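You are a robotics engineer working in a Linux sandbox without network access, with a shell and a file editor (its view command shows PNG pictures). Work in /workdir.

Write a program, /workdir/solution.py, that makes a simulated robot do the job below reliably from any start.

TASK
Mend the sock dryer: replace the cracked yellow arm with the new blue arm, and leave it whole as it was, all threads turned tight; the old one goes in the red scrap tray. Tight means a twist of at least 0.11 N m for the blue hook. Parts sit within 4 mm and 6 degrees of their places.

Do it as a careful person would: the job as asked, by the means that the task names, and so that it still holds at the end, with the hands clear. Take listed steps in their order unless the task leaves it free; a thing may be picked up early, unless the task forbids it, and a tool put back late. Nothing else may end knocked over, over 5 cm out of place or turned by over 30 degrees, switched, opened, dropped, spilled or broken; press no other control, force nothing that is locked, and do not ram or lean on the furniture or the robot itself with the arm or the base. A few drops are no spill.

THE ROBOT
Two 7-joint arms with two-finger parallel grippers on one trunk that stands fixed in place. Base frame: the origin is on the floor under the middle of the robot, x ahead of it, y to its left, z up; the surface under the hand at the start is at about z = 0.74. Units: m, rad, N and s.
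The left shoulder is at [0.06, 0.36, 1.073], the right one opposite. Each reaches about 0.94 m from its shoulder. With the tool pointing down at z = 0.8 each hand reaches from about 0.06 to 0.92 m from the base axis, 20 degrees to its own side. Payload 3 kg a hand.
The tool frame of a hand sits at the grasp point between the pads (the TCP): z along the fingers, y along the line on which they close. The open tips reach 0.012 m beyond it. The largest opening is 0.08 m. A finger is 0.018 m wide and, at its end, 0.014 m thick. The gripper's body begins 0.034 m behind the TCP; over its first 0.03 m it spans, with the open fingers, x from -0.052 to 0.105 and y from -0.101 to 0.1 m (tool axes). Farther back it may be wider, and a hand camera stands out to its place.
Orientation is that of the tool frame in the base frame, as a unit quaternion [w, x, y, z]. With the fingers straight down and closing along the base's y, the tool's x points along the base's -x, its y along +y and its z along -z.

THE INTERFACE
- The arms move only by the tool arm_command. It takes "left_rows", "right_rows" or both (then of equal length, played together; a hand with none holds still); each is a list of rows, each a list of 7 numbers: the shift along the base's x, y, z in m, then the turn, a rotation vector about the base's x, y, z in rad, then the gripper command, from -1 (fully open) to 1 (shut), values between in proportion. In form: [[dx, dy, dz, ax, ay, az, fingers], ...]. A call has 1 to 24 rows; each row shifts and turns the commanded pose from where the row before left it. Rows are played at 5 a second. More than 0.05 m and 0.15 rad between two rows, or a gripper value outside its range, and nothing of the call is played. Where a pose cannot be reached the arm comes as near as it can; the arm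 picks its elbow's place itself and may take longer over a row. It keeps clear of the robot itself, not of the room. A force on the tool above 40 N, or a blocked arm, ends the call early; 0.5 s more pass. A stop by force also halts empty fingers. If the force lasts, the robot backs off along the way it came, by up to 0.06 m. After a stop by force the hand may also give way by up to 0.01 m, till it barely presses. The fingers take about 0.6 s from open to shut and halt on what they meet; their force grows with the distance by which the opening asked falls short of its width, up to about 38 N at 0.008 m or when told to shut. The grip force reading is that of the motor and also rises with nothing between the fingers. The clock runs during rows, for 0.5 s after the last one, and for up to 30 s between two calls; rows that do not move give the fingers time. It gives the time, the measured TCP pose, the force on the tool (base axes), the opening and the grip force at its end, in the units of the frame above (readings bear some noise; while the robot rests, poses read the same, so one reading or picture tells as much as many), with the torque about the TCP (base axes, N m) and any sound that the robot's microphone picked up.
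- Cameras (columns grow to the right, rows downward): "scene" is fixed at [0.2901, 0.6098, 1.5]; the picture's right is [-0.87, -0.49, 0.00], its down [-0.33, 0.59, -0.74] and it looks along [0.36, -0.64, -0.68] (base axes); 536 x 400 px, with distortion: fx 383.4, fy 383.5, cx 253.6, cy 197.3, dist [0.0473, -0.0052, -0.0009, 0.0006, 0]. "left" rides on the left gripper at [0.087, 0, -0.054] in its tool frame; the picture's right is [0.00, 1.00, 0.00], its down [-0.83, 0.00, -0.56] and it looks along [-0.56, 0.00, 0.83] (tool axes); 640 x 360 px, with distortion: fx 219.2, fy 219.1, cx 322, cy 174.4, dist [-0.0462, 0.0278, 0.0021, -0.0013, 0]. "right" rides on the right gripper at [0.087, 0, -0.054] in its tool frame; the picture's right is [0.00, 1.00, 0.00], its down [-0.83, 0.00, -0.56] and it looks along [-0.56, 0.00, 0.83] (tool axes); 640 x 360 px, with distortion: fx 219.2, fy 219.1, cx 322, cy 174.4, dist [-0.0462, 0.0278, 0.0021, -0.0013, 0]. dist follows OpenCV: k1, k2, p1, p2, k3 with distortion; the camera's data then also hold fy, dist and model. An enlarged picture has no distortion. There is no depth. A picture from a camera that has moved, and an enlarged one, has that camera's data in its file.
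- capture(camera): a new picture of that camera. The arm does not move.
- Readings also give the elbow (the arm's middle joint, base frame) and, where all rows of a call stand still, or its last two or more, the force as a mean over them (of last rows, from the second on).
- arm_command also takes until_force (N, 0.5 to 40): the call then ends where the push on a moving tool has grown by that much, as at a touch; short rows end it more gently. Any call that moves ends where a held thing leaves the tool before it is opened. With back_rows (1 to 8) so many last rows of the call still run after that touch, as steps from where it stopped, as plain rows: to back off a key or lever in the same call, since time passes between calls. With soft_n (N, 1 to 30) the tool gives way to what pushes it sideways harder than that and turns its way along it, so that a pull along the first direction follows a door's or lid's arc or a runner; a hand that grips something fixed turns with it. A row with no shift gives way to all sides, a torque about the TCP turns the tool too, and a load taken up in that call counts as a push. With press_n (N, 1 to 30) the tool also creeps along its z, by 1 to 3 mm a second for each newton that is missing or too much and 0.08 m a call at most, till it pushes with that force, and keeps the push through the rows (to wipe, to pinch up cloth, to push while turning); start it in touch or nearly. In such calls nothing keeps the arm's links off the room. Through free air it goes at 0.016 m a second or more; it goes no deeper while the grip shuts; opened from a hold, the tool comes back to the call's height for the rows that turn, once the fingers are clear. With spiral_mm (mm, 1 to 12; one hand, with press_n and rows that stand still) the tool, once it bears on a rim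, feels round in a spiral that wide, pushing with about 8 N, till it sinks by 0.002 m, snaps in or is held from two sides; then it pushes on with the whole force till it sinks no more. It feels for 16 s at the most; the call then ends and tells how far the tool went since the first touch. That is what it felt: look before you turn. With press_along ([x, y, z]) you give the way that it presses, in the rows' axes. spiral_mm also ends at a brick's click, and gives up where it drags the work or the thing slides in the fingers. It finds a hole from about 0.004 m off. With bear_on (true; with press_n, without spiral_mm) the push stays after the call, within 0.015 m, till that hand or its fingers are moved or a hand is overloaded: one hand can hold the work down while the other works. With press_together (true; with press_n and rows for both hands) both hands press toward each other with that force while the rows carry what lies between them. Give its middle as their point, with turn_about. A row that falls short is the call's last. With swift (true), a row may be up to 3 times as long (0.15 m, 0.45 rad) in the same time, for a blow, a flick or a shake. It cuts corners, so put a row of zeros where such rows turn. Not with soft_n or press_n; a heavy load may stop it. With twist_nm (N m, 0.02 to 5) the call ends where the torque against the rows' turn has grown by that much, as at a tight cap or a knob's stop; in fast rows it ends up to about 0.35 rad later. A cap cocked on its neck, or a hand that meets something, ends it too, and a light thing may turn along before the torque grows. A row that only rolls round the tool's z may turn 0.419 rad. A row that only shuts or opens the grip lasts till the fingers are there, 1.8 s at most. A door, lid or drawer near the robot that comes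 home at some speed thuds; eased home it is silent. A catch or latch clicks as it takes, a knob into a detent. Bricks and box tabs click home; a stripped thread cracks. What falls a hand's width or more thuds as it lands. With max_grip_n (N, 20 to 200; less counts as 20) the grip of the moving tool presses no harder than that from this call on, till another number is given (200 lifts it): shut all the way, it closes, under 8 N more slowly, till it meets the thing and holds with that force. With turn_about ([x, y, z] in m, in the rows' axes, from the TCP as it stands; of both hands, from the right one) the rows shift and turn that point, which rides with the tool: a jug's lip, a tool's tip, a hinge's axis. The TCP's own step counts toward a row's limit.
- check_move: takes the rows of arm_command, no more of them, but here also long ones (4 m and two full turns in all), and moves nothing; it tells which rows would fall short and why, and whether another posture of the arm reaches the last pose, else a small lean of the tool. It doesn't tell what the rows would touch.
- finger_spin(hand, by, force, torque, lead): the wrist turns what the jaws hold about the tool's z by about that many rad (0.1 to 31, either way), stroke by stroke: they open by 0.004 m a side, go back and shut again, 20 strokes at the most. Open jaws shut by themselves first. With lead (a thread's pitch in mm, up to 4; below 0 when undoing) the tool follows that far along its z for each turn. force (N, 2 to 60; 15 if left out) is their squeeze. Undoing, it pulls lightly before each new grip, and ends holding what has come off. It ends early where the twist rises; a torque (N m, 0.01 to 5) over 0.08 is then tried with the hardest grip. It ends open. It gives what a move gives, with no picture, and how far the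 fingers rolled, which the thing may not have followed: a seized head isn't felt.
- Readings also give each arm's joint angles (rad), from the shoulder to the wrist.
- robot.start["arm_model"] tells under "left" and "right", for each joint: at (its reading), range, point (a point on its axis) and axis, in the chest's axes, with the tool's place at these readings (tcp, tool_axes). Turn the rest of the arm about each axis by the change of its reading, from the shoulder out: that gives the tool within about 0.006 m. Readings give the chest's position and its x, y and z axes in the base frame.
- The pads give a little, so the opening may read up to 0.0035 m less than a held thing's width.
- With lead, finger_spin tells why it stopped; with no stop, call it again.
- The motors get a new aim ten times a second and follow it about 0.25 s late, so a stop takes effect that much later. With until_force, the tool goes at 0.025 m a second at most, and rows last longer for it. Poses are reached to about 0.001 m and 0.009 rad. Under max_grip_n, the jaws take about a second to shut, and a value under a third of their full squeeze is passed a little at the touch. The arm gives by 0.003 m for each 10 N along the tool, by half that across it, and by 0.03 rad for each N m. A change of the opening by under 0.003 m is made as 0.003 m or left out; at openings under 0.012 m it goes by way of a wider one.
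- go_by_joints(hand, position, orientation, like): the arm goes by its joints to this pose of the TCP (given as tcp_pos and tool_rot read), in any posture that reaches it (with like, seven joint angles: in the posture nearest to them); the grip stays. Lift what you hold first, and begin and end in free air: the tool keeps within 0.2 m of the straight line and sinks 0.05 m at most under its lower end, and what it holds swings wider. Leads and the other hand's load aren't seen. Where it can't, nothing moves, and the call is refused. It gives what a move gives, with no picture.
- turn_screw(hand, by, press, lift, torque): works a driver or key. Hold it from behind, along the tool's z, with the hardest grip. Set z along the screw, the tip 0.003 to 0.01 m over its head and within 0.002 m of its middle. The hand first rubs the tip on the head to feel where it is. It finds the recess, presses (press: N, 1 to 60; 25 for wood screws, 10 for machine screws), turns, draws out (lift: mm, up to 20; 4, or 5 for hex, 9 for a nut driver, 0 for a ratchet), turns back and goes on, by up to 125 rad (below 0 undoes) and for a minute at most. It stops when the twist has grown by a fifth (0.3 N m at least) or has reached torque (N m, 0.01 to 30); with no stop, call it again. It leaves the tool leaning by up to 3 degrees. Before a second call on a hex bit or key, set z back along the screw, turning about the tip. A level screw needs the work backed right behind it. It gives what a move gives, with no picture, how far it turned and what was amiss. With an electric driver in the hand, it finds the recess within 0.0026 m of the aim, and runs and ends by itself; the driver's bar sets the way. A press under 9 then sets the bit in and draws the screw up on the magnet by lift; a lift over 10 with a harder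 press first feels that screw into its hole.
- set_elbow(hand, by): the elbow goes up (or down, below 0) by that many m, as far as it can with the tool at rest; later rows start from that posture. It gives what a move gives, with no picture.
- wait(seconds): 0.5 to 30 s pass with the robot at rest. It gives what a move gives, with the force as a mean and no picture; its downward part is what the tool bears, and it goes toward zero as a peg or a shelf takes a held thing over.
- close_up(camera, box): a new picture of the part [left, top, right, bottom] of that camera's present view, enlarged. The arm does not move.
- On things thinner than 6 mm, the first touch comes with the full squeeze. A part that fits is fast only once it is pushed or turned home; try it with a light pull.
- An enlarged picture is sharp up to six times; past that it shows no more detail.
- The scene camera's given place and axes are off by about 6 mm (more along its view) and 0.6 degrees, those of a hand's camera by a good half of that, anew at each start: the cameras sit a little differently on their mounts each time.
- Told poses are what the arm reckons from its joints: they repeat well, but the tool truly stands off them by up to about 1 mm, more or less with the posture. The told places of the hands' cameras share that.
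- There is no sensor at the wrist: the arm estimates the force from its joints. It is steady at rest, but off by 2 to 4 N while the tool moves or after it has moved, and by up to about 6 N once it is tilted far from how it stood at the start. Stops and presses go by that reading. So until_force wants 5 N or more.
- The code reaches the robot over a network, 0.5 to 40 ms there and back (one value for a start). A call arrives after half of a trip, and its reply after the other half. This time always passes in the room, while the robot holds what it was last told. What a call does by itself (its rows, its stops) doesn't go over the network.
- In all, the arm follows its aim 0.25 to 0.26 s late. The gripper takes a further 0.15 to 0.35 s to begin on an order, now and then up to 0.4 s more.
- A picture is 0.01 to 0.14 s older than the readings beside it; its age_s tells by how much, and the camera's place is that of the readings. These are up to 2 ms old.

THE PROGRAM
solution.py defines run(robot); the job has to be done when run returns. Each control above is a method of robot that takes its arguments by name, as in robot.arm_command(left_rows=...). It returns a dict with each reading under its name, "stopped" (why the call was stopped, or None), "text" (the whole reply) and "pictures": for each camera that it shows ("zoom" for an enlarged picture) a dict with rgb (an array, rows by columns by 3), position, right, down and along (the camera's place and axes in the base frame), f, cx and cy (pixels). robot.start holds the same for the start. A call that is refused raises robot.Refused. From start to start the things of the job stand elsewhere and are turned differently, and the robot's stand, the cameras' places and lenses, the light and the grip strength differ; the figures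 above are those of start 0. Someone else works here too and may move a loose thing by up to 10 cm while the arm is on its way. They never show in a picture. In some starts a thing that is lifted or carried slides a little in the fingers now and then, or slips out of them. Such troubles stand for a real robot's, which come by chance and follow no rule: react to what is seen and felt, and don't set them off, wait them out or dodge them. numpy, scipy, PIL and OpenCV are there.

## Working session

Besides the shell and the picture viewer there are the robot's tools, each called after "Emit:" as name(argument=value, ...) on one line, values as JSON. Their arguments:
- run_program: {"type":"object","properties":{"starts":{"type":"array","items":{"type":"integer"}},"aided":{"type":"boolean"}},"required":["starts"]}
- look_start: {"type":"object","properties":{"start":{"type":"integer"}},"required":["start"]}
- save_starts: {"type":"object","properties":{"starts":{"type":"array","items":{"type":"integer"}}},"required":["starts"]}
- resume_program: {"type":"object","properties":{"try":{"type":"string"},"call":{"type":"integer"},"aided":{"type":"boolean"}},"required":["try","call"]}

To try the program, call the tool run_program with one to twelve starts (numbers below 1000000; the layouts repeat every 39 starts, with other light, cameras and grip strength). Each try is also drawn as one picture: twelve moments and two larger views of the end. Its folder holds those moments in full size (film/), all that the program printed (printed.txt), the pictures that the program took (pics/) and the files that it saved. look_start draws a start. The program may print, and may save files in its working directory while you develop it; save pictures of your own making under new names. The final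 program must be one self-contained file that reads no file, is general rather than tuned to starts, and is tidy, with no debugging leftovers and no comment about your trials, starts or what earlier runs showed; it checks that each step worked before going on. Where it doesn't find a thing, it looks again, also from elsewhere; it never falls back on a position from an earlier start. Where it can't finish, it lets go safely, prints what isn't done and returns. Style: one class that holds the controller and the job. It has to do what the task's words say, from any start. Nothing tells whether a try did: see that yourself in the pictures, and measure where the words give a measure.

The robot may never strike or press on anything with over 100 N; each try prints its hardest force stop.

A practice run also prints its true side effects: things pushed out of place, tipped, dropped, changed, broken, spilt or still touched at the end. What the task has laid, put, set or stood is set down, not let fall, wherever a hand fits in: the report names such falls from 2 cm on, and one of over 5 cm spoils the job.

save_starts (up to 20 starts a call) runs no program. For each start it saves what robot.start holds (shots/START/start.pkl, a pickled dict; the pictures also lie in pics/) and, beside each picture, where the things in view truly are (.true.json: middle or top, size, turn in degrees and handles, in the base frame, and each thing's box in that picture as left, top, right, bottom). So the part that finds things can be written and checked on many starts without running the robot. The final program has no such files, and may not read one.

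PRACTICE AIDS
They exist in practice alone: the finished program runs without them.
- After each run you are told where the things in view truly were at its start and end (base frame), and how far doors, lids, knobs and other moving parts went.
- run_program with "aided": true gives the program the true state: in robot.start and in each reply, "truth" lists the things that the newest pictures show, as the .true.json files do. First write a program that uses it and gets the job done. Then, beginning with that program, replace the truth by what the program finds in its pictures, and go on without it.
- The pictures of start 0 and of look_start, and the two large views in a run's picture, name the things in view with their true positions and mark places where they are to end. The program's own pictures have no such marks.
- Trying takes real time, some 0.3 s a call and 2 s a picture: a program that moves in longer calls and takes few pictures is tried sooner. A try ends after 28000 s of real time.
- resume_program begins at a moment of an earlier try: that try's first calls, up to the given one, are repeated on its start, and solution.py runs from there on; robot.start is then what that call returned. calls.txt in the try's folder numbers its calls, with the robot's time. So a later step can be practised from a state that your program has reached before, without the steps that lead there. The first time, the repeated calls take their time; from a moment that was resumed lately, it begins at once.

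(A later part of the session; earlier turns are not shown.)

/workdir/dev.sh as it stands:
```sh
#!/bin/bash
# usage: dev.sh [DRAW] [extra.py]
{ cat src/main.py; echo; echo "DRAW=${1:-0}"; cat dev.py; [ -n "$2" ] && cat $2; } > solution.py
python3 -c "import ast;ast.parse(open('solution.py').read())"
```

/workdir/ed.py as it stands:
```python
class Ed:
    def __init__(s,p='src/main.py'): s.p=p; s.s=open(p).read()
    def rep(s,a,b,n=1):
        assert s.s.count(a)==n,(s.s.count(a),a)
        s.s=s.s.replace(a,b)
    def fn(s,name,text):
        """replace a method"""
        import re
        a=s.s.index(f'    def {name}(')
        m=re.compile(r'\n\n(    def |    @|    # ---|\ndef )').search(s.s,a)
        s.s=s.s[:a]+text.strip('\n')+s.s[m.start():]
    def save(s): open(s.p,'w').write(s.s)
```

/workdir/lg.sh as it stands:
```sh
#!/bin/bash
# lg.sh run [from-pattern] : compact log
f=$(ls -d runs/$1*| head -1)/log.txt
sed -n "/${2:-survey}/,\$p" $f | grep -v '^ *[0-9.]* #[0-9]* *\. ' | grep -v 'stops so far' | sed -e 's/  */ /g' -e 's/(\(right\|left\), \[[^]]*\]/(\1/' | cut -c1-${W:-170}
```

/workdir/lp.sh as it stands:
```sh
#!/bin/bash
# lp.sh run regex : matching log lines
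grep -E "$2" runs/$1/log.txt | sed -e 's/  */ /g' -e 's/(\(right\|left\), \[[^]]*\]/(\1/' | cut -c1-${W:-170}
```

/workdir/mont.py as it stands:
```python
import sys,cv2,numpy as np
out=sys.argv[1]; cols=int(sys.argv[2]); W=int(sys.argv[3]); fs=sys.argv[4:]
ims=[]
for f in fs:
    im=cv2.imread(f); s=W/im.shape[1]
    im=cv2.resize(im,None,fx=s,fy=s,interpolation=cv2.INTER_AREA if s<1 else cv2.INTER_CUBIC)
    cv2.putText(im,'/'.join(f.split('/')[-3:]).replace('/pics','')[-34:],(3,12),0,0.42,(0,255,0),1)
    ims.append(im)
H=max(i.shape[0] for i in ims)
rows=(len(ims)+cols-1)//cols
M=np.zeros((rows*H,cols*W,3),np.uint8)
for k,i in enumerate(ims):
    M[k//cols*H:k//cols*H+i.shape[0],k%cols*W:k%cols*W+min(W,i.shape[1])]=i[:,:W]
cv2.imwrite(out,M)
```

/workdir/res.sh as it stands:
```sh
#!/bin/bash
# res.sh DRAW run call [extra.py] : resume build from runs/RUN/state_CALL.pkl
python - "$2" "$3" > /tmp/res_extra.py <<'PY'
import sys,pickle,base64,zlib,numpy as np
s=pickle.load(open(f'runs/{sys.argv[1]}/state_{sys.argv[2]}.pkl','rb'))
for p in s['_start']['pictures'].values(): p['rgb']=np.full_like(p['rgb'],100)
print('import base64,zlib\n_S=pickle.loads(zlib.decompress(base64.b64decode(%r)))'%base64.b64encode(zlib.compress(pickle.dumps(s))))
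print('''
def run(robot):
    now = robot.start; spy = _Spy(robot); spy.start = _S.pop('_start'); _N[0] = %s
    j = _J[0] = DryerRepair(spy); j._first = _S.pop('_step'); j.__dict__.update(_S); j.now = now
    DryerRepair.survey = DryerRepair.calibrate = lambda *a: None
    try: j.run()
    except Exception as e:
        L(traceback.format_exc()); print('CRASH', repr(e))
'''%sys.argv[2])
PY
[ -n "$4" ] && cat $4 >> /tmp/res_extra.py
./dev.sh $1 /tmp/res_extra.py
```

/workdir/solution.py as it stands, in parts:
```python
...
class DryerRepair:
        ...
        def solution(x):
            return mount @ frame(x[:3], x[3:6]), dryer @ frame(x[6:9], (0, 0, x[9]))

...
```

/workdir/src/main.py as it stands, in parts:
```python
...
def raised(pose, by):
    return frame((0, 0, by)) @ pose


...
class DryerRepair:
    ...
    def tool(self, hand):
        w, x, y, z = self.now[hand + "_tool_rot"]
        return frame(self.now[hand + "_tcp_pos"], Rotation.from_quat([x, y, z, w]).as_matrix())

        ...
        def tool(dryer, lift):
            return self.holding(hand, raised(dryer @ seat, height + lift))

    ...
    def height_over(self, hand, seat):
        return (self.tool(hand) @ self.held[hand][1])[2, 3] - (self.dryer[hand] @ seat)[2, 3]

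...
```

```bash
cd /workdir && W=165 ./lg.sh 053_start108 "> fit_arm" | sed '/> fit_lid/q' | grep -v -E "settle|measure_dryer|closed" | cut -c1-165 | head -90
```

```text
 299.4 #190 > fit_arm(new arm)
 299.4 #190 > fetch(new arm, f, right)
 299.4 #190 < choose_grip() = (right, ([52.0 0.0 -7.0 | -0.0 0.0 180.0], 0.0100)) 
 299.4 #190 > pick_up(right, new arm, ([52.0 0.0 -7.0 | -0.0 0.0 180.0], 0.0100))
 307.3 #194 < examine() = ([600.3 -380.1 832.2 | 0.0 0.0 -0.1], 0.9922) 
 314.2 #201 < feel(right) = 0.0008 tcp [652.1 -379.3 825.3 | -179.9 -0.0 0.1] F[0.9, -1.2, 1.2] M[0.35, 0.13, -0.16] op 0.0319
 320.5 #204 < feel(right, 15) = 0.0005 tcp [652.2 -379.5 870.7 | 179.7 -0.1 0.1] F[0.7, -1.1, -0.3] M[0.19, -0.04, 0.13] op 0.0099
 320.5 #204 < fetch = right 
 320.5 #204 > find_socket(right)
 320.5 #204 > line_up(right, 0.0440)
 329.6 #208 < examine() = ([664.1 -41.0 882.2 | 149.5 -0.4 -0.2], 1.0000) 
 329.6 #208 grip change(tool frame) [0.0 -0.2 1.0 | -0.0 0.6 -0.0] now [664.1 -41.0 882.2 | 149.5 -0.4 -0.2]
 332.6 #214 STOP stopped in row 10 (right hand): the force on the tool changed by as much as was asked; the
 335.1 #215 STOP stopped in row 5 (right hand): the force on the tool changed by as much as was asked; the 
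 336.9 #216 STOP stopped in row 2 (right hand): the force on the tool changed by as much as was asked; the 
 338.1 #216 < feel(right, 5, 0.0015) = 0.0022 tcp [618.3 -14.8 849.7 | -29.7 -0.6 -0.1] F[1.1, -2.1, 0.6] M[0.25, 0.25, -0.12] op 0.0099
 338.1 #217 < examine() = ([663.2 -40.6 856.4 | 150.3 1.3 0.1], 1.0000) 
 338.1 #217 grip change(tool frame) [-0.0 0.0 0.5 | 0.1 -1.4 -0.0] now [663.2 -40.6 856.4 | 150.3 1.3 0.1]
 341.5 #218 > work_in(right)
 342.4 #220 STOP stopped in row 4 (right hand): the force on the tool changed by as much as was asked; the 
 344.6 #222 STOP stopped in row 4 (right hand): the force on the tool changed by as much as was asked; the 
 346.8 #224 STOP stopped in row 4 (right hand): the force on the tool changed by as much as was asked; the 
 349.0 #226 STOP stopped in row 5 (right hand): the force on the tool changed by as much as was asked; the 
 351.4 #228 STOP stopped in row 4 (right hand): the force on the tool changed by as much as was asked; the 
 353.5 #230 STOP stopped in row 3 (right hand): the force on the tool changed by as much as was asked; the 
 355.6 #232 STOP stopped in row 3 (right hand): the force on the tool changed by as much as was asked; the 
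 357.6 #234 STOP stopped in row 3 (right hand): the force on the tool changed by as much as was asked; the 
 359.6 #236 STOP stopped in row 4 (right hand): the force on the tool changed by as much as was asked; the 
 361.8 #238 STOP stopped in row 7 (right hand): the force on the tool changed by as much as was asked; the 
 366.6 #239 < feel(right, 15) = 0.0011 tcp [624.1 -12.7 868.7 | -30.4 -1.1 -0.1] F[1.0, -1.8, 0.0] M[0.27, 0.25, -0.19] op 0.0099
 366.6 #239 ! work_in RuntimeError('the new arm did not go into its seat')
 366.6 #239 ! fit_arm RuntimeError('the new arm did not go into its seat')
 366.6 #239 > fit_arm(new arm)
 366.6 #239 > fetch(new arm, f, right)
 366.6 #239 < fetch = right 
 366.6 #239 > find_socket(right)
 366.6 #239 > line_up(right, 0.0440)
 367.3 #241 < examine() = ([660.3 -39.2 893.1 | 149.9 15.2 0.0], 0.9810) 
 367.3 #242 < examine() = ([659.2 -38.3 898.6 | 150.1 18.0 0.1], 1.0000) 
 367.3 #243 < examine() = ([658.8 -37.9 900.4 | 150.1 19.0 0.1], 1.0000) 
 367.3 #243 grip change(tool frame) [0.2 -0.4 -0.8 | -0.0 -19.1 0.0] now [658.8 -37.9 900.4 | 150.1 19.0 0.1]
 373.1 #252 STOP stopped in row 10 (right hand): the force on the tool changed by as much as was asked; the
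 377.1 #253 < feel(right, 5, 0.0015) = 0.0026 tcp [619.8 -13.0 849.5 | -30.3 19.0 -0.3] F[-1.5, -1.7, 5.5] M[0.07, -0.39, -0.09] op 0.0099
 377.1 #254 < examine() = ([664.4 -39.4 857.2 | 149.8 1.2 0.2], 0.9912) 
 377.1 #254 grip change(tool frame) [0.2 0.2 -0.3 | 0.0 -0.5 -0.0] now [664.4 -39.4 857.2 | 149.8 1.2 0.2]
 379.2 #255 < feel(right, 15) = 0.0023 tcp [619.5 -13.0 867.2 | -30.1 19.4 -0.2] F[-0.3, -0.6, 0.1] M[-0.03, -0.16, 0.06] op 0.0099
 379.2 #255 > line_up(right, 0.0440)
 380.1 #257 < examine() = ([663.8 -40.7 884.6 | 150.2 0.6 -0.0], 0.9902) 
 380.1 #257 grip change(tool frame) [0.2 0.2 -0.8 | 0.1 -0.6 -0.0] now [663.8 -40.7 884.6 | 150.2 0.6 -0.0]
 386.7 #266 STOP stopped in row 8 (right hand): the force on the tool changed by as much as was asked; the 
 388.9 #267 STOP stopped in row 5 (right hand): the force on the tool changed by as much as was asked; the 
 390.5 #267 < feel(right, 5, 0.0015) = 0.0042 tcp [619.0 -14.7 850.3 | -30.2 20.5 -0.0] F[-0.2, -0.4, 1.7] M[0.08, -0.03, -0.31] op 0.0099
 390.5 #268 < examine() = ([663.8 -40.7 857.8 | 149.8 0.4 -0.0], 0.9912) 
 390.5 #268 grip change(tool frame) [0.1 0.2 0.3 | -0.0 -0.1 -0.0] now [663.8 -40.7 857.8 | 149.8 0.4 -0.0]
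 392.6 #269 < feel(right, 15) = 0.0002 tcp [619.1 -14.5 870.2 | -30.1 20.4 0.1] F[-0.1, -1.6, 0.8] M[0.15, -0.17, -0.16] op 0.0099
 392.6 #269 > line_up(right, 0.0440)
 393.3 #271 < examine() = ([663.7 -39.7 884.8 | 149.8 0.3 0.0], 0.9808) 
 393.3 #271 grip change(tool frame) [0.2 -0.3 -0.7 | -0.1 -0.5 0.0] now [663.7 -39.7 884.8 | 149.8 0.3 0.0]
 398.3 #280 STOP stopped in row 8 (right hand): the force on the tool changed by as much as was asked; the 
 400.4 #281 STOP stopped in row 5 (right hand): the force on the tool changed by as much as was asked; the 
 401.9 #281 < feel(right, 5, 0.0015) = 0.0047 tcp [619.8 -14.1 850.4 | -30.3 21.1 0.0] F[-0.8, -1.3, 1.1] M[0.19, -0.27, -0.25] op 0.0099
 401.9 #282 < examine() = ([664.3 -40.2 857.6 | 149.7 0.4 -0.1], 0.9914) 
 401.9 #282 grip change(tool frame) [-0.1 0.2 1.1 | 0.0 -0.1 -0.0] now [664.3 -40.2 857.6 | 149.7 0.4 -0.1]
 404.0 #283 < feel(right, 15) = 0.0005 tcp [619.4 -14.3 870.3 | -30.4 21.5 -0.1] F[-0.7, -1.9, 0.0] M[0.38, -0.2, -0.22] op 0.0099
 404.0 #283 ! find_socket RuntimeError("the new arm's tenon missed its slot")
 404.0 #283 ! fit_arm RuntimeError("the new arm's tenon missed its slot")
 404.0 #283 > fit_arm(new arm)
 404.0 #283 > fetch(new arm, f, right)
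 404.0 #283 > hand_over(right, f)
 404.0 #284 < examine() = ([663.9 -40.7 878.3 | 149.7 0.4 -0.0], 0.9904) 
 404.0 #284 grip change(tool frame) [0.2 -0.3 -0.9 | -0.0 -0.3 -0.0] now [663.9 -40.7 878.3 | 149.7 0.4 -0.0]
 404.0 #284 < hand_over = False 
 404.0 #284 > put_aside(right, right)
 404.0 #284 < free_place() = [561.1 -566.6 740.5 | -150.0 0.0 0.0] 
 414.6 #288 < examine() = ([652.9 -565.2 832.8 | -150.0 -23.8 -0.5], 0.9826) 
 414.6 #288 grip change(tool frame) [-0.1 0.1 0.7 | 0.0 0.4 -0.0] now [652.9 -565.2 832.8 | -150.0 -23.8 -0.5]
 414.6 #289 > put_down(right)
 416.7 #292 STOP stopped in row 12 (right hand): the force on the tool changed by as much as was asked; the
 419.5 #293 STOP stopped in row 3 (right hand): the force on the tool changed by as much as was asked; the 
 420.6 #293 < feel(right, 5) = 0.0099 tcp [610.9 -590.3 789.2 | 29.8 45.5 -0.2] F[-1.4, 0.7, -1.2] M[0.01, -0.14, 0.18] op 0.0099
 422.1 #295 STOP stopped in row 19 (right hand): the force on the tool changed by as much as was asked; the
 428.6 #296 < tip_over(right) = None tcp [589.2 -553.5 840.2 | 29.9 -0.2 -0.6] F[0.9, -1.1, 0.4] M[0.07, 0.2, -0.39] op 0.0281
 428.6 #296 > locate(right, new arm)
 432.6 #299 < glance() = ([652.6 -561.0 745.7 | -178.1 0.1 90.0], 0.7059) 
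 432.6 #299 < choose_grip() = (right, ([144.0 7.0 -55.0 | -90.0 90.0 0.0], 0.0120)) 
 432.6 #299 > pick_up(right, new arm, ([144.0 7.0 -55.0 | -90.0 90.0 0.0], 0.0120))
 439.8 #303 < examine() = ([652.6 -561.0 745.8 | -178.1 0.1 90.0], 0.0000) 
 439.8 #303 ! pick_up RuntimeError('the new arm is not where it was')
 439.8 #303 ! fetch RuntimeError('the new arm is not where it was')
 439.8 #303 ! fit_arm RuntimeError('the new arm is not where it was')
```

```bash
cd /workdir && ./lp.sh 053_start108 "mount |measure_dryer" | cut -c1-130; W=165 ./lg.sh 053_start108 "pick_up RuntimeError" | sed '/> fit_lid/q' | grep -v -E "settle|closed|examine" | cut -c1-165 | tail -22; echo; for s in 104 105 106 107 109 110 111 112 113 114 115; do echo $s $(sed -n '/> find_socket/,/> fit_lid/p' runs/053_start$s/log.txt | awk '/measure_dryer/{d=$8" "$9" "$10; sub(/.*= \[/,"");d=$1" "$2" "$3} /, 5, 0.0015\)/{match($0,/\) = [0-9.]*/); printf "left %s ", substr($0,RSTART+4,6)} /grip change/{sub(/.*now \[/,""); n=$1" "$2" "$3" "$5" "$6" "$7} /> work_in/{printf "dryer %s dip %s ", d, n; w=1} /STOP/&&w{c++} END{print "stops", c}'); done
```

```text
 13.8 #13 mount left [1.0 -1.9 -3.0 | -0.1 0.0 0.2] dryer [680.0 -50.3 820.6 | 150.1 0.0 0.0]
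 28.4 #26 mount right [3.4 -0.8 1.8 | 0.0 0.3 0.2] dryer [680.1 -49.8 821.5 | 150.0 0.0 -0.0]
 330.3 #210 < measure_dryer() = [680.2 -50.4 821.5 | 149.8 0.0 -0.0] 
 368.9 #245 < measure_dryer() = [680.7 -49.5 821.5 | 150.1 0.0 -0.0] 
 380.8 #259 < measure_dryer() = [680.6 -50.0 821.5 | 149.9 0.0 -0.0] 
 394.1 #273 < measure_dryer() = [680.6 -50.2 821.5 | 149.9 0.0 -0.0] 
 498.0 #344 < measure_dryer() = [680.9 -50.2 820.6 | 150.1 0.0 0.0] 
 550.3 #385 < measure_dryer() = [680.0 -49.8 821.5 | 149.9 0.0 -0.0] 
 623.4 #447 < measure_dryer() = [680.2 -50.1 820.6 | 150.1 0.0 0.0] 
 747.4 #508 STOP stopped in row 24 (left hand): the torque grew by the amount asked; the commanded pose is 
 753.5 #508 < turn_hook(left, -3.1208, 0.0700) = stopped in row 24 (left hand): the torque grew by the amount asked; the commanded
 476.9 #328 > pick_up(left, new arm, ([52.0 0.0 -7.0 | -0.0 0.0 180.0], 0.0100))
 482.8 #333 < feel(left) = 0.0008 tcp [544.3 -3.7 997.0 | 0.9 0.9 -64.4] F[-0.8, 1.3, 4.1] M[0.37, -0.06, -0.43] op 0.0319
 488.6 #337 < let_go(right) = None tcp [448.4 -73.3 1029.7 | 90.6 -28.7 -0.4] F[0.2, -0.4, 2.5] M[-0.02, -0.04, -0.22] op 0.0281
 489.6 #338 < hand_over = True 
 492.5 #339 < fetch = left 
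 492.5 #339 > find_socket(left)
 492.5 #339 > line_up(left, 0.0440)
 497.3 #342 grip change(tool frame) [-0.0 -0.1 -2.2 | -0.0 0.2 -0.0] now [663.2 -41.1 885.5 | 150.1 -0.2 0.2]
 498.0 #344 < measure_dryer() = [680.9 -50.2 820.6 | 150.1 0.0 0.0] 
 505.0 #351 < feel(left, 5, 0.0015) = 0.0009 tcp [618.9 -14.9 844.6 | -29.9 -0.4 0.2] F[-0.6, -0.5, 1.9] M[-0.08, -0.12, 0.0] op 0.0099
 505.0 #352 grip change(tool frame) [-0.0 0.0 0.1 | 0.0 -0.0 0.0] now [664.3 -41.1 853.3 | 150.1 0.1 -0.2]
 508.3 #353 > work_in(left)
 509.2 #355 STOP stopped in row 15 (left hand): the force on the tool changed by as much as was asked; the 
 513.6 #356 < feel(left, 8) = 0.0007 tcp [623.8 -17.3 809.6 | -29.9 -0.4 0.2] F[-1.6, -0.2, 3.0] M[0.1, -0.18, -0.07] op 0.0099
 516.6 #358 < let_go(left) = None tcp [623.3 -16.6 858.9 | -29.9 -0.4 0.2] F[-0.5, 0.3, -1.5] M[-0.03, -0.07, -0.13] op 0.0261
 516.6 #358 > locate(right, new arm)
 524.0 #362 < glance() = ([666.7 -39.7 818.4 | 150.6 0.2 -0.2], 0.8750) 
 524.0 #363 < is_fitted() = True 
 524.0 #363 > locate(right, lid)
 525.9 #365 < glance() = ([531.6 -237.7 740.4 | 119.9 -0.1 0.2], 1.0000) 
 525.9 #365 < is_fitted() = False 
 525.9 #365 > fit_lid(lid)

104 left 0.0004 dryer 679.8 -50.1 821.3 dip 662.8 -40.3 852.8 149.5 0.4 -0.0] stops 1
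105 left 0.0004 dryer 681.1 -152.3 820.1 dip 664.8 -142.5 852.1 149.9 -0.1 0.1] stops
106 left 0.0002 dryer 680.4 49.4 820.9 dip 664.3 58.9 852.7 149.9 -0.2 0.1] stops
107 left 0.0008 dryer 681.3 -51.6 820.9 dip 665.0 -42.1 852.1 150.1 0.3 -0.4] stops
109 left 0.0008 dryer 680.8 49.4 820.6 dip 664.2 58.6 852.0 150.2 -0.1 0.1] stops
110 left 0.0021 dryer 681.2 -50.8 820.4 dip 663.8 -40.6 854.3 149.7 -0.0 0.1] stops
111 left 0.0006 dryer 679.6 0.4 820.3 dip 663.4 9.5 852.5 150.3 -0.0 0.2] stops 1
112 left 0.0005 dryer 780.6 -100.4 821.5 dip 764.6 -91.1 853.5 149.8 0.3 -0.2] stops
113 left 0.0005 dryer 779.7 50.3 821.6 dip 763.5 59.6 851.9 149.8 -0.5 0.1] stops
114 left 0.0009 dryer 680.6 -100.5 820.2 dip 664.2 -90.7 853.1 150.0 0.3 -0.3] stops 1
115 left 0.0021 dryer 680.8 -51.0 819.6 dip 664.0 -41.9 853.1 150.1 -0.2 0.4] stops 1
```

```bash
cd /workdir && ls runs/053_start108/pics | wc -l; ls runs/053_start108/pics | grep png | tr '\n' ' ' | cut -c1-900; sed -n '213,240p' runs/053_start108/calls.txt | cut -c1-200
```

```text
176
000_left.png 000_right.png 000_scene.png 005_left.png 006_zoom.png 009_left.png 010_zoom.png 014_left.png 015_zoom.png 020_right.png 021_zoom.png 024_right.png 025_zoom.png 029_right.png 030_zoom.png 032_right.png 036_zoom.png 133_zoom.png 134_right.png 140_right.png 142_right.png 144_right.png 147_right.png 165_zoom.png 166_right.png 176_right.png 178_right.png 180_right.png 182_right.png 188_zoom.png 202_zoom.png 203_left.png 205_zoom.png 206_left.png 217_left.png 219_left.png 223_right.png 227_zoom.png 242_zoom.png 244_zoom.png 252_zoom.png 277_zoom.png 278_zoom.png 279_zoom.png 281_zoom.png 291_zoom.png 294_zoom.png 296_zoom.png 306_zoom.png 309_zoom.png 311_zoom.png 320_zoom.png 322_zoom.png 327_zoom.png 328_right.png 338_right.png 343_zoom.png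 346_right.png 350_zoom.png 362_zoom.png 363_zoom.png 367_zoom.png 369_zoom.png 372_zoom.png 384_zoom.png 386_zoom.png 394_zoom.png 405_right
213 332.6 s arm_command
214 335.1 s arm_command
215 336.9 s arm_command
216 338.1 s arm_command
217 338.1 s close_up
218 341.5 s arm_command
219 342.4 s arm_command
220 343.7 s arm_command
221 344.6 s arm_command
222 345.8 s arm_command
223 346.8 s arm_command
224 348.1 s arm_command
225 349.0 s arm_command
226 350.5 s arm_command
227 351.4 s arm_command
228 352.6 s arm_command
229 353.5 s arm_command
230 354.7 s arm_command
231 355.6 s arm_command
232 356.7 s arm_command
233 357.6 s arm_command
234 358.7 s arm_command
235 359.6 s arm_command
236 360.9 s arm_command
237 361.8 s arm_command
238 363.7 s arm_command
239 366.6 s arm_command
240 367.3 s arm_command
```

```bash
cd /workdir && P=runs/053_start108/pics; python mont.py m.png 2 640 $P/242_zoom.png $P/244_zoom.png $P/252_zoom.png $P/296_zoom.png $P/311_zoom.png $P/327_zoom.png
```

```text
(no output)
```

View /workdir/m.png

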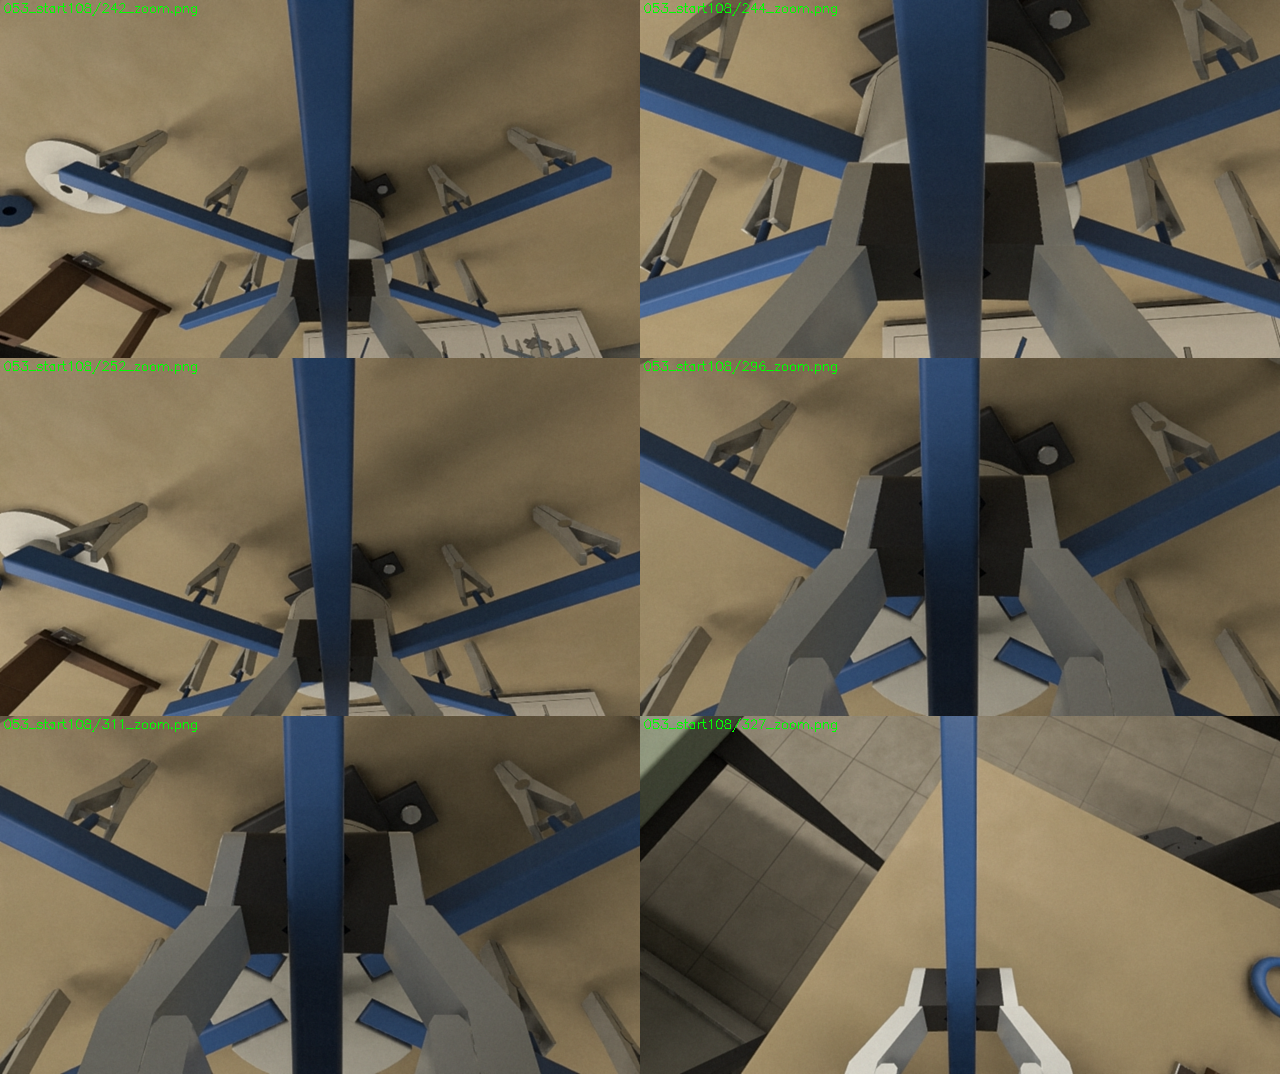

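```bash
cd /workdir && cat > /tmp/e.py <<'EOF'
from ed import Ed
e=Ed()
e.rep("        for aside in (0, 0.0008, -0.0008):\n","        for aside in (0, 0.0008, -0.0008, 0.0016, -0.0016):\n")
e.rep("raised(self.tool(hand), 0.032 - self.height_over(hand, seat)), 5, 0.0015)","raised(self.tool(hand), 0.03 - self.height_over(hand, seat)), 5, 0.0015)")
e.rep("            if self.height_over(hand, seat) < 0.035:\n","            if self.height_over(hand, seat) < 0.0328:\n")
e.save()
EOF
./py /tmp/e.py; ls runs/053_start108/*.pkl | tr '\n' ' '; cat /tmp/x.py; ./res.sh 2 053_start108 190 /tmp/x.py
```

```text
runs/053_start108/state_111.pkl runs/053_start108/state_119.pkl runs/053_start108/state_147.pkl runs/053_start108/state_187.pkl runs/053_start108/state_26.pkl runs/053_start108/state_363.pkl runs/053_start108/state_399.pkl DryerRepair.fit_lid = lambda self, name: (_ for _ in ()).throw(LookupError('stop'))
DryerRepair.withdraw = lambda self: None
_w = DryerRepair.work_in
_cnt = [0]
def _w2(self, hand):
    # repeat the insertion several times, with deliberate errors
    rng = np.random.default_rng(1)
    for k in range(5):
        try: _w(self, hand)
        except RuntimeError as e: L('FAILED', e)
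        self.look(hand)
        self.feel(hand, raised(self.tool(hand), 0.05 - self.height_over(hand, self.slot())), 15)
        self.find_socket(hand)
    _w(self, hand)
DryerRepair.work_in = _w2Traceback (most recent call last):
  File "<stdin>", line 2, in <module>
FileNotFoundError: [Errno 2] No such file or directory: 'runs/053_start108/state_190.pkl'
```

Emit:
resume_program(try="053_start108", call=190, aided=true)

```text
start 108: the program crashed; ended at 299 s after 0 calls; force stops 0; side effects: none; picture: runs/054_start108/film.png
truly, at the start (base frame, m): blue arm middle [0.68, -0.145, 0.785], turned -90.0 degrees; blue arm middle [0.762, -0.097, 0.785], turned -30.0 degrees; blue arm middle [0.762, -0.003, 0.785], turned 30.0 degrees; blue arm middle [0.68, 0.044, 0.785], turned 90.0 degrees; blue arm middle [0.673, -0.38, 0.797], turned 0.0 degrees; blue arm middle [0.598, -0.097, 0.785], turned -150.0 degrees; hub lid middle [0.68, -0.05, 0.83], turned -90.0 degrees; blue hook middle [0.68, -0.05, 0.882], turned -90.0 degrees; cracked yellow arm middle [0.598, -0.003, 0.785], turned 150.0 degrees; scrap tray top [0.68, 0.29, 0.744], turned -90.0 degrees
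truly, at the end (base frame, m): blue arm middle [0.68, -0.145, 0.784], turned -90.0 degrees; blue arm middle [0.762, -0.097, 0.784], turned -30.0 degrees; blue arm middle [0.762, -0.003, 0.784], turned 30.0 degrees; blue arm middle [0.68, 0.044, 0.784], turned 90.0 degrees; blue arm middle [0.673, -0.38, 0.797], turned 0.0 degrees; blue arm middle [0.598, -0.097, 0.784], turned -150.0 degrees; hub lid middle [0.531, -0.237, 0.749], turned -120.0 degrees; blue hook middle [0.503, -0.35, 0.75], turned 159.0 degrees; cracked yellow arm middle [0.674, 0.259, 0.749], turned 178.0 degrees; scrap tray top [0.68, 0.29, 0.744], turned -90.0 degrees
Traceback (most recent call last):
  File "solution.py", line 1975, in run
    j = _J[0] = DryerRepair(_Spy(robot))
                ~~~~~~~~~~~^^^^^^^^^^^^^
  File "solution.py", line 164, in __init__
    picture = robot.start["pictures"][hand]
              ~~~~~~~~~~~~~~~~~~~~~~~^^^^^^
KeyError: 'left'
```

```bash
cd /workdir; cat > dips.sh <<'EOF'
#!/bin/bash
# dips.sh run : lateral offset, height and outcome of each dip of the new arm
sed -n '/> find_socket/,$p' runs/$1/log.txt | sed '/> fit_lid/q' | awk '/measure_dryer/{sub(/.*= \[/,"");X=$1;Y=$2;Z=$3} /, 5, 0.0015\)/{f=1} /grip change/&&f{f=0;sub(/.*now \[/,""); printf "[lat %.1f h %.1f] ", -0.5*($1-X)-0.866*($2-Y), $3-Z} /> work_in/{w=1;c=0} /STOP/&&w{c++} /let_go|! work_in|, 15\) =/&&w{printf "work_in stops %d | ", c; w=0} /! (work_in|find_socket)/{printf "FAIL "} END{print ""}'
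EOF
chmod +x dips.sh; ./dips.sh 054_start108
```

```text
(no output)
```

```bash
cd /workdir && cat res.sh && cat /tmp/x.py && ls runs/053_start108/ | head -60 && grep -n "def find_socket" -A60 src/main.py
```

```text
#!/bin/bash
# res.sh DRAW run call [extra.py] : resume build from runs/RUN/state_CALL.pkl
python - "$2" "$3" > /tmp/res_extra.py <<'PY'
import sys,pickle,base64,zlib,numpy as np
s=pickle.load(open(f'runs/{sys.argv[1]}/state_{sys.argv[2]}.pkl','rb'))
for p in s['_start']['pictures'].values(): p['rgb']=np.full_like(p['rgb'],100)
print('import base64,zlib\n_S=pickle.loads(zlib.decompress(base64.b64decode(%r)))'%base64.b64encode(zlib.compress(pickle.dumps(s))))
print('''
def run(robot):
    now = robot.start; spy = _Spy(robot); spy.start = _S.pop('_start'); _N[0] = %s
    j = _J[0] = DryerRepair(spy); j._first = _S.pop('_step'); j.__dict__.update(_S); j.now = now
    DryerRepair.survey = DryerRepair.calibrate = lambda *a: None
    try: j.run()
    except Exception as e:
        L(traceback.format_exc()); print('CRASH', repr(e))
'''%sys.argv[2])
PY
[ -n "$4" ] && cat $4 >> /tmp/res_extra.py
./dev.sh $1 /tmp/res_extra.py
DryerRepair.fit_lid = lambda self, name: (_ for _ in ()).throw(LookupError('stop'))
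DryerRepair.withdraw = lambda self: None
_w = DryerRepair.work_in
_cnt = [0]
def _w2(self, hand):
    # repeat the insertion several times, with deliberate errors
    rng = np.random.default_rng(1)
    for k in range(5):
        try: _w(self, hand)
        except RuntimeError as e: L('FAILED', e)
        self.look(hand)
        self.feel(hand, raised(self.tool(hand), 0.05 - self.height_over(hand, self.slot())), 15)
        self.find_socket(hand)
    _w(self, hand)
DryerRepair.work_in = _w2
calls.txt
film
film.png
log.txt
pics
printed.txt
solution.py
state_111.pkl
state_119.pkl
state_147.pkl
state_187.pkl
state_26.pkl
state_363.pkl
state_399.pkl
1420:    def find_socket(self, hand):
1421-        """Dip the new arm's tenon into the slot a little too far out, and slide it to the slot's inner end."""
1422-        seat = self.slot()
1423-        for aside in (0, 0.0008, -0.0008, 0.0016, -0.0016):
1424-            self.line_up(hand, seat @ frame((0.003, aside, 0)), 0.044)
1425-            self.feel(hand, raised(self.tool(hand), 0.03 - self.height_over(hand, seat)), 5, 0.0015)
1426-            self.measure_grip(hand)
1427-            if self.height_over(hand, seat) < 0.0328:
1428-                self.go(hand, frame(-0.006 * self.dryer[hand][:3, 0]) @ self.tool(hand), 0.0005, until_force=5)
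1429-                return
1430-            self.draw_out(hand, 0.02)
1431-        raise RuntimeError("the new arm's tenon missed its slot")
1432-
1433-    def work_in(self, hand):
1434-        """Lower the tenon into its socket. It binds if it rubs the slot's inner end, and catches if it is far off."""
1435-        seat, outward, start = self.slot(), self.dryer[hand][:3, 0], self.tool(hand)
1436-        gap = 0.0006
1437-        for _ in range(10):
1438-            nudge = gap + (start - self.tool(hand))[:3, 3] @ outward
1439-            self.play(hand, [np.r_[nudge * outward + (0, 0, 0.0003), 0, 0, 0], np.zeros(6)])
1440-            before = self.height_over(hand, seat)
1441-            self.go(hand, raised(self.tool(hand), -before - 0.003), 0.003, until_force=6)
1442-            self.check_grip(hand)
1443-            height = self.height_over(hand, seat)
1444-            if height < 0.003:
1445-                self.feel(hand, raised(self.tool(hand), -height - 0.003), 8)
1446-                return
1447-            if abs(height - self.TENON_DEPTH) < 0.003:
1448-                gap -= 0.0006
1449-            elif before - height < 0.002:
1450-                gap += 0.0003
1451-        self.draw_out(hand, start[2, 3] + 0.02 - self.tool(hand)[2, 3])
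1452-        raise RuntimeError("the new arm did not go into its seat")
1453-
1454-    def let_down(self, hand, seat):
1455-        """Lower the lid or the hook onto the stud, feeling for it if need be; if it stops short, lift it again."""
1456-        name, start = self.held[hand][0], self.tool(hand)[2, 3]
1457-        self.feel(hand, raised(self.tool(hand), -self.height_over(hand, seat) - 0.003), 6)
1458-        if self.height_over(hand, seat) > 0.003:
1459-            self.play(hand, [np.zeros(6)] * 6, press_n=8, spiral_mm=3)
1460-            self.check_grip(hand)
1461-        if self.height_over(hand, seat) > 0.003:
1462-            self.draw_out(hand, start + 0.02 - self.tool(hand)[2, 3])
1463-            raise RuntimeError(f"the {name} did not go into its seat")
1464-
1465-    # ------------------------------------------------------------------ raking
1466-
1467-    def clear_cells(self, relief, points):
1468-        """The map cells to which points, given about the origin, can be shifted without meeting anything."""
1469-        clear, tops = np.ones(relief.shape, bool), np.ceil((relief - self.table) / 0.002 - 0.01) * 0.002
1470-        for top in np.unique(tops)[1:]:
1471-            footprint = np.zeros((121, 121), np.float32)
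1472-            columns, rows = (points[points[:, 2] < self.table + top, :2] / self.CELL + 60).round().astype(int).T
1473-            footprint[rows, columns] = 1
1474-            clear &= cv2.filter2D(np.float32(tops == top), -1, footprint) < 0.5
1475-        return clear
1476-
1477-    def pushed(self, hand, name, level, pusher, tracks):
1478-        """How a part slides when a round pusher of this radius follows each track at this level.
1479-
1480-        Yields, step by step, the part's middle and turn for each track, and whether it is jammed.
```

```bash
cd /workdir && ./res.sh 2 053_start108 187 /tmp/x.py && cat dips.sh
```

```text
#!/bin/bash
# dips.sh run : lateral offset, height and outcome of each dip of the new arm
sed -n '/> find_socket/,$p' runs/$1/log.txt | sed '/> fit_lid/q' | awk '/measure_dryer/{sub(/.*= \[/,"");X=$1;Y=$2;Z=$3} /, 5, 0.0015\)/{f=1} /grip change/&&f{f=0;sub(/.*now \[/,""); printf "[lat %.1f h %.1f] ", -0.5*($1-X)-0.866*($2-Y), $3-Z} /> work_in/{w=1;c=0} /STOP/&&w{c++} /let_go|! work_in|, 15\) =/&&w{printf "work_in stops %d | ", c; w=0} /! (work_in|find_socket)/{printf "FAIL "} END{print ""}'
```

Emit:
resume_program(try="053_start108", call=187, aided=true)

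```text
start 108: the program ran to its end; ended at 444 s after 122 calls; force stops 0; side effects: none; picture: runs/055_start108/film.png
truly, at the start (base frame, m): blue arm middle [0.68, -0.145, 0.785], turned -90.0 degrees; blue arm middle [0.762, -0.097, 0.785], turned -30.0 degrees; blue arm middle [0.762, -0.003, 0.785], turned 30.0 degrees; blue arm middle [0.68, 0.044, 0.785], turned 90.0 degrees; blue arm middle [0.673, -0.38, 0.797], turned 0.0 degrees; blue arm middle [0.598, -0.097, 0.785], turned -150.0 degrees; hub lid middle [0.68, -0.05, 0.83], turned -90.0 degrees; blue hook middle [0.68, -0.05, 0.882], turned -90.0 degrees; cracked yellow arm middle [0.598, -0.003, 0.785], turned 150.0 degrees; scrap tray top [0.68, 0.29, 0.744], turned -90.0 degrees
truly, at the end (base frame, m): blue arm middle [0.68, -0.145, 0.784], turned -90.0 degrees; blue arm middle [0.762, -0.097, 0.784], turned -30.0 degrees; blue arm middle [0.762, -0.003, 0.784], turned 30.0 degrees; blue arm middle [0.68, 0.044, 0.784], turned 90.0 degrees; blue arm middle [0.598, -0.003, 0.785], turned 150.0 degrees; blue arm middle [0.598, -0.097, 0.784], turned -150.0 degrees; hub lid middle [0.531, -0.237, 0.749], turned -120.0 degrees; blue hook middle [0.503, -0.35, 0.75], turned 159.0 degrees; cracked yellow arm middle [0.674, 0.259, 0.749], turned 178.0 degrees; scrap tray top [0.68, 0.29, 0.744], turned -90.0 degrees
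Giving up: stop. Not done: put the lid back, screw the hook tight.
```

```bash
cd /workdir && ./dips.sh 055_start108; grep -n "FAILED" runs/055_start108/log.txt
```

```text
[lat -0.3 h 29.1] work_in stops 0 | [lat -0.3 h 29.8] work_in stops 1 | [lat -0.1 h 30.0] work_in stops 0 | [lat 0.0 h 29.4] work_in stops 1 | [lat 0.6 h 30.9] work_in stops 1 | [lat -0.0 h 29.7] work_in stops 1 | 
```

```bash
cd /workdir && cat final.sh && cp src/main.py src/main_055.py && ./final.sh && cmp src/main.py solution.py; wc solution.py; head -70 solution.py; tail -60 solution.py; grep -n "print(\|open(\|truth\|pickle\|import " solution.py
```

```text
#!/bin/bash
cp src/main.py solution.py
  1877  11757 102759 solution.py
"""Mend the sock dryer: swap the cracked yellow arm for the new blue one.

The hook is unscrewed, the hub lid lifted off, the old arm laid in the scrap tray, the new
arm let into its slot, and lid and hook are put back and tightened.  All parts are found by
fitting the outlines of simple solid models to the hand cameras' pictures.
Poses are 4 x 4 matrices; lengths are in m, angles in rad.
"""
import cv2
import numpy as np
from numpy.linalg import inv, norm
from scipy import ndimage
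from scipy.spatial import ConvexHull, cKDTree
from scipy.spatial.transform import Rotation


def frame(shift=(0, 0, 0), turn=(0, 0, 0)):
    """Pose from a shift and a rotation vector or matrix."""
    turn = np.asarray(turn, float)
    pose = np.eye(4)
    pose[:3, :3] = turn if turn.ndim == 2 else cv2.Rodrigues(turn)[0]
    pose[:3, 3] = shift
    return pose


def apply(pose, points):
    return np.asarray(points, float) @ pose[:3, :3].T + pose[:3, 3]


def rotvec(pose):
    return Rotation.from_matrix(pose[:3, :3]).as_rotvec()


def heading(pose):
    """The part of a pose's rotation that is a turn about the vertical."""
    _, _, z, w = Rotation.from_matrix(pose[:3, :3]).as_quat()
    return wrap(2 * np.arctan2(z, w))


def tilt(pose):
    return np.arccos(np.clip(pose[2, 2], -1, 1))


def wrap(angle, period=2 * np.pi):
    return (angle + period / 2) % period - period / 2


def raised(pose, by):
    return frame((0, 0, by)) @ pose


def withdrawn(tool, by):
    return tool @ frame((0, 0, -by))


def middle_of(pieces):
    corners = np.vstack(pieces)
    return (corners.min(0) + corners.max(0)) / 2


def lattice(*spans, step=0.01):
    """Points that fill a box."""
    axes = [np.linspace(a, b, int(np.ceil(abs(b - a) / step)) + 1) for a, b in spans]
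    return np.stack(np.meshgrid(*axes, indexing="ij"), -1).reshape(-1, len(spans))


def filling(pieces):
    """Points that fill convex pieces evenly."""
    corners = np.vstack(pieces)
    points = lattice(*zip(corners.min(0), corners.max(0)), step=0.002)
    inside = [(np.c_[points, np.ones(len(points))] @ ConvexHull(piece).equations.T).max(1) < 0.001 for piece in pieces]
            if self.is_fast(hand):
                return self.screw_on(hand)
            self.draw_out(hand, 0.02)
        hand = self.fetch_for(name, seat)
        self.line_up(hand, seat, 0.02)
        self.let_down(hand, seat)
        self.start_thread(hand)
        self.screw_on(hand)

    def bring(self, name, action, is_done):
        """Repeat an action on a part until a fresh look shows that it has worked."""
        for turn in range(8):
            try:
                if not self.holder(name):
                    hand = self.hub_hand() if name in ("hook", "lid") else self.nearest_hand(self.pose[name])
                    self.locate(hand, name)
                    if is_done(hand, name):
                        return
                if turn < 7:
                    action(name)
            except (RuntimeError, self.robot.Refused) as trouble:
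                print(f"Trouble: {trouble}.")
        raise LookupError(f"too much went wrong with the {name}")

    def withdraw(self):
        """Put down whatever is held, if need be right where it is, and take both hands clear."""
        def set_down(hand):
            if self.feel(hand, raised(self.tool(hand), self.table - self.tool(hand)[2, 3]), 6) > 0.003:
                self.let_go(hand)

        for hand in sorted(self.SIDE, key=lambda hand: hand in self.held):
            for action in (lambda hand: self.put_aside(hand, hand), set_down, self.park):
                try:
                    if hand in self.held or action == self.park:
                        action(hand)
                except (RuntimeError, self.robot.Refused) as trouble:
                    print(f"Trouble in taking the {hand} hand clear: {trouble}.")

    def run(self):
        steps = [("take off the hook", "hook", self.take_off, self.is_aside),
                 ("take off the lid", "lid", self.take_off, self.is_aside),
                 ("scrap the old arm", "old arm", self.scrap, self.is_scrapped),
                 ("fit the new arm", "new arm", self.fit_arm, self.is_fitted),
                 ("put the lid back", "lid", self.fit_lid, self.is_fitted),
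                 ("screw the hook tight", "hook", self.fit_hook, self.is_fitted)]
        try:
            self.survey()
            for hand in sorted(self.SIDE, key=lambda hand: hand == self.hub_hand()):
                self.calibrate(hand)
            while steps:
                self.bring(*steps[0][1:])
                steps.pop(0)
            print("The dryer is mended and the old arm is in the tray.")
        except (RuntimeError, LookupError, self.robot.Refused) as trouble:
            print(f"Giving up: {trouble}. Not done: {', '.join(step[0] for step in steps)}.")
        self.withdraw()


def run(robot):
    DryerRepair(robot).run()
8:import cv2
9:import numpy as np
10:from numpy.linalg import inv, norm
11:from scipy import ndimage
12:from scipy.spatial import ConvexHull, cKDTree
13:from scipy.spatial.transform import Rotation
1610:            print(f"Trouble: {trouble}.")
1708:                print(f"The hook bore a twist of {twist:.2f} N m.")
1839:                print(f"Trouble: {trouble}.")
1854:                    print(f"Trouble in taking the {hand} hand clear: {trouble}.")
1870:            print("The dryer is mended and the old arm is in the tray.")
1872:            print(f"Giving up: {trouble}. Not done: {', '.join(step[0] for step in steps)}.")
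```

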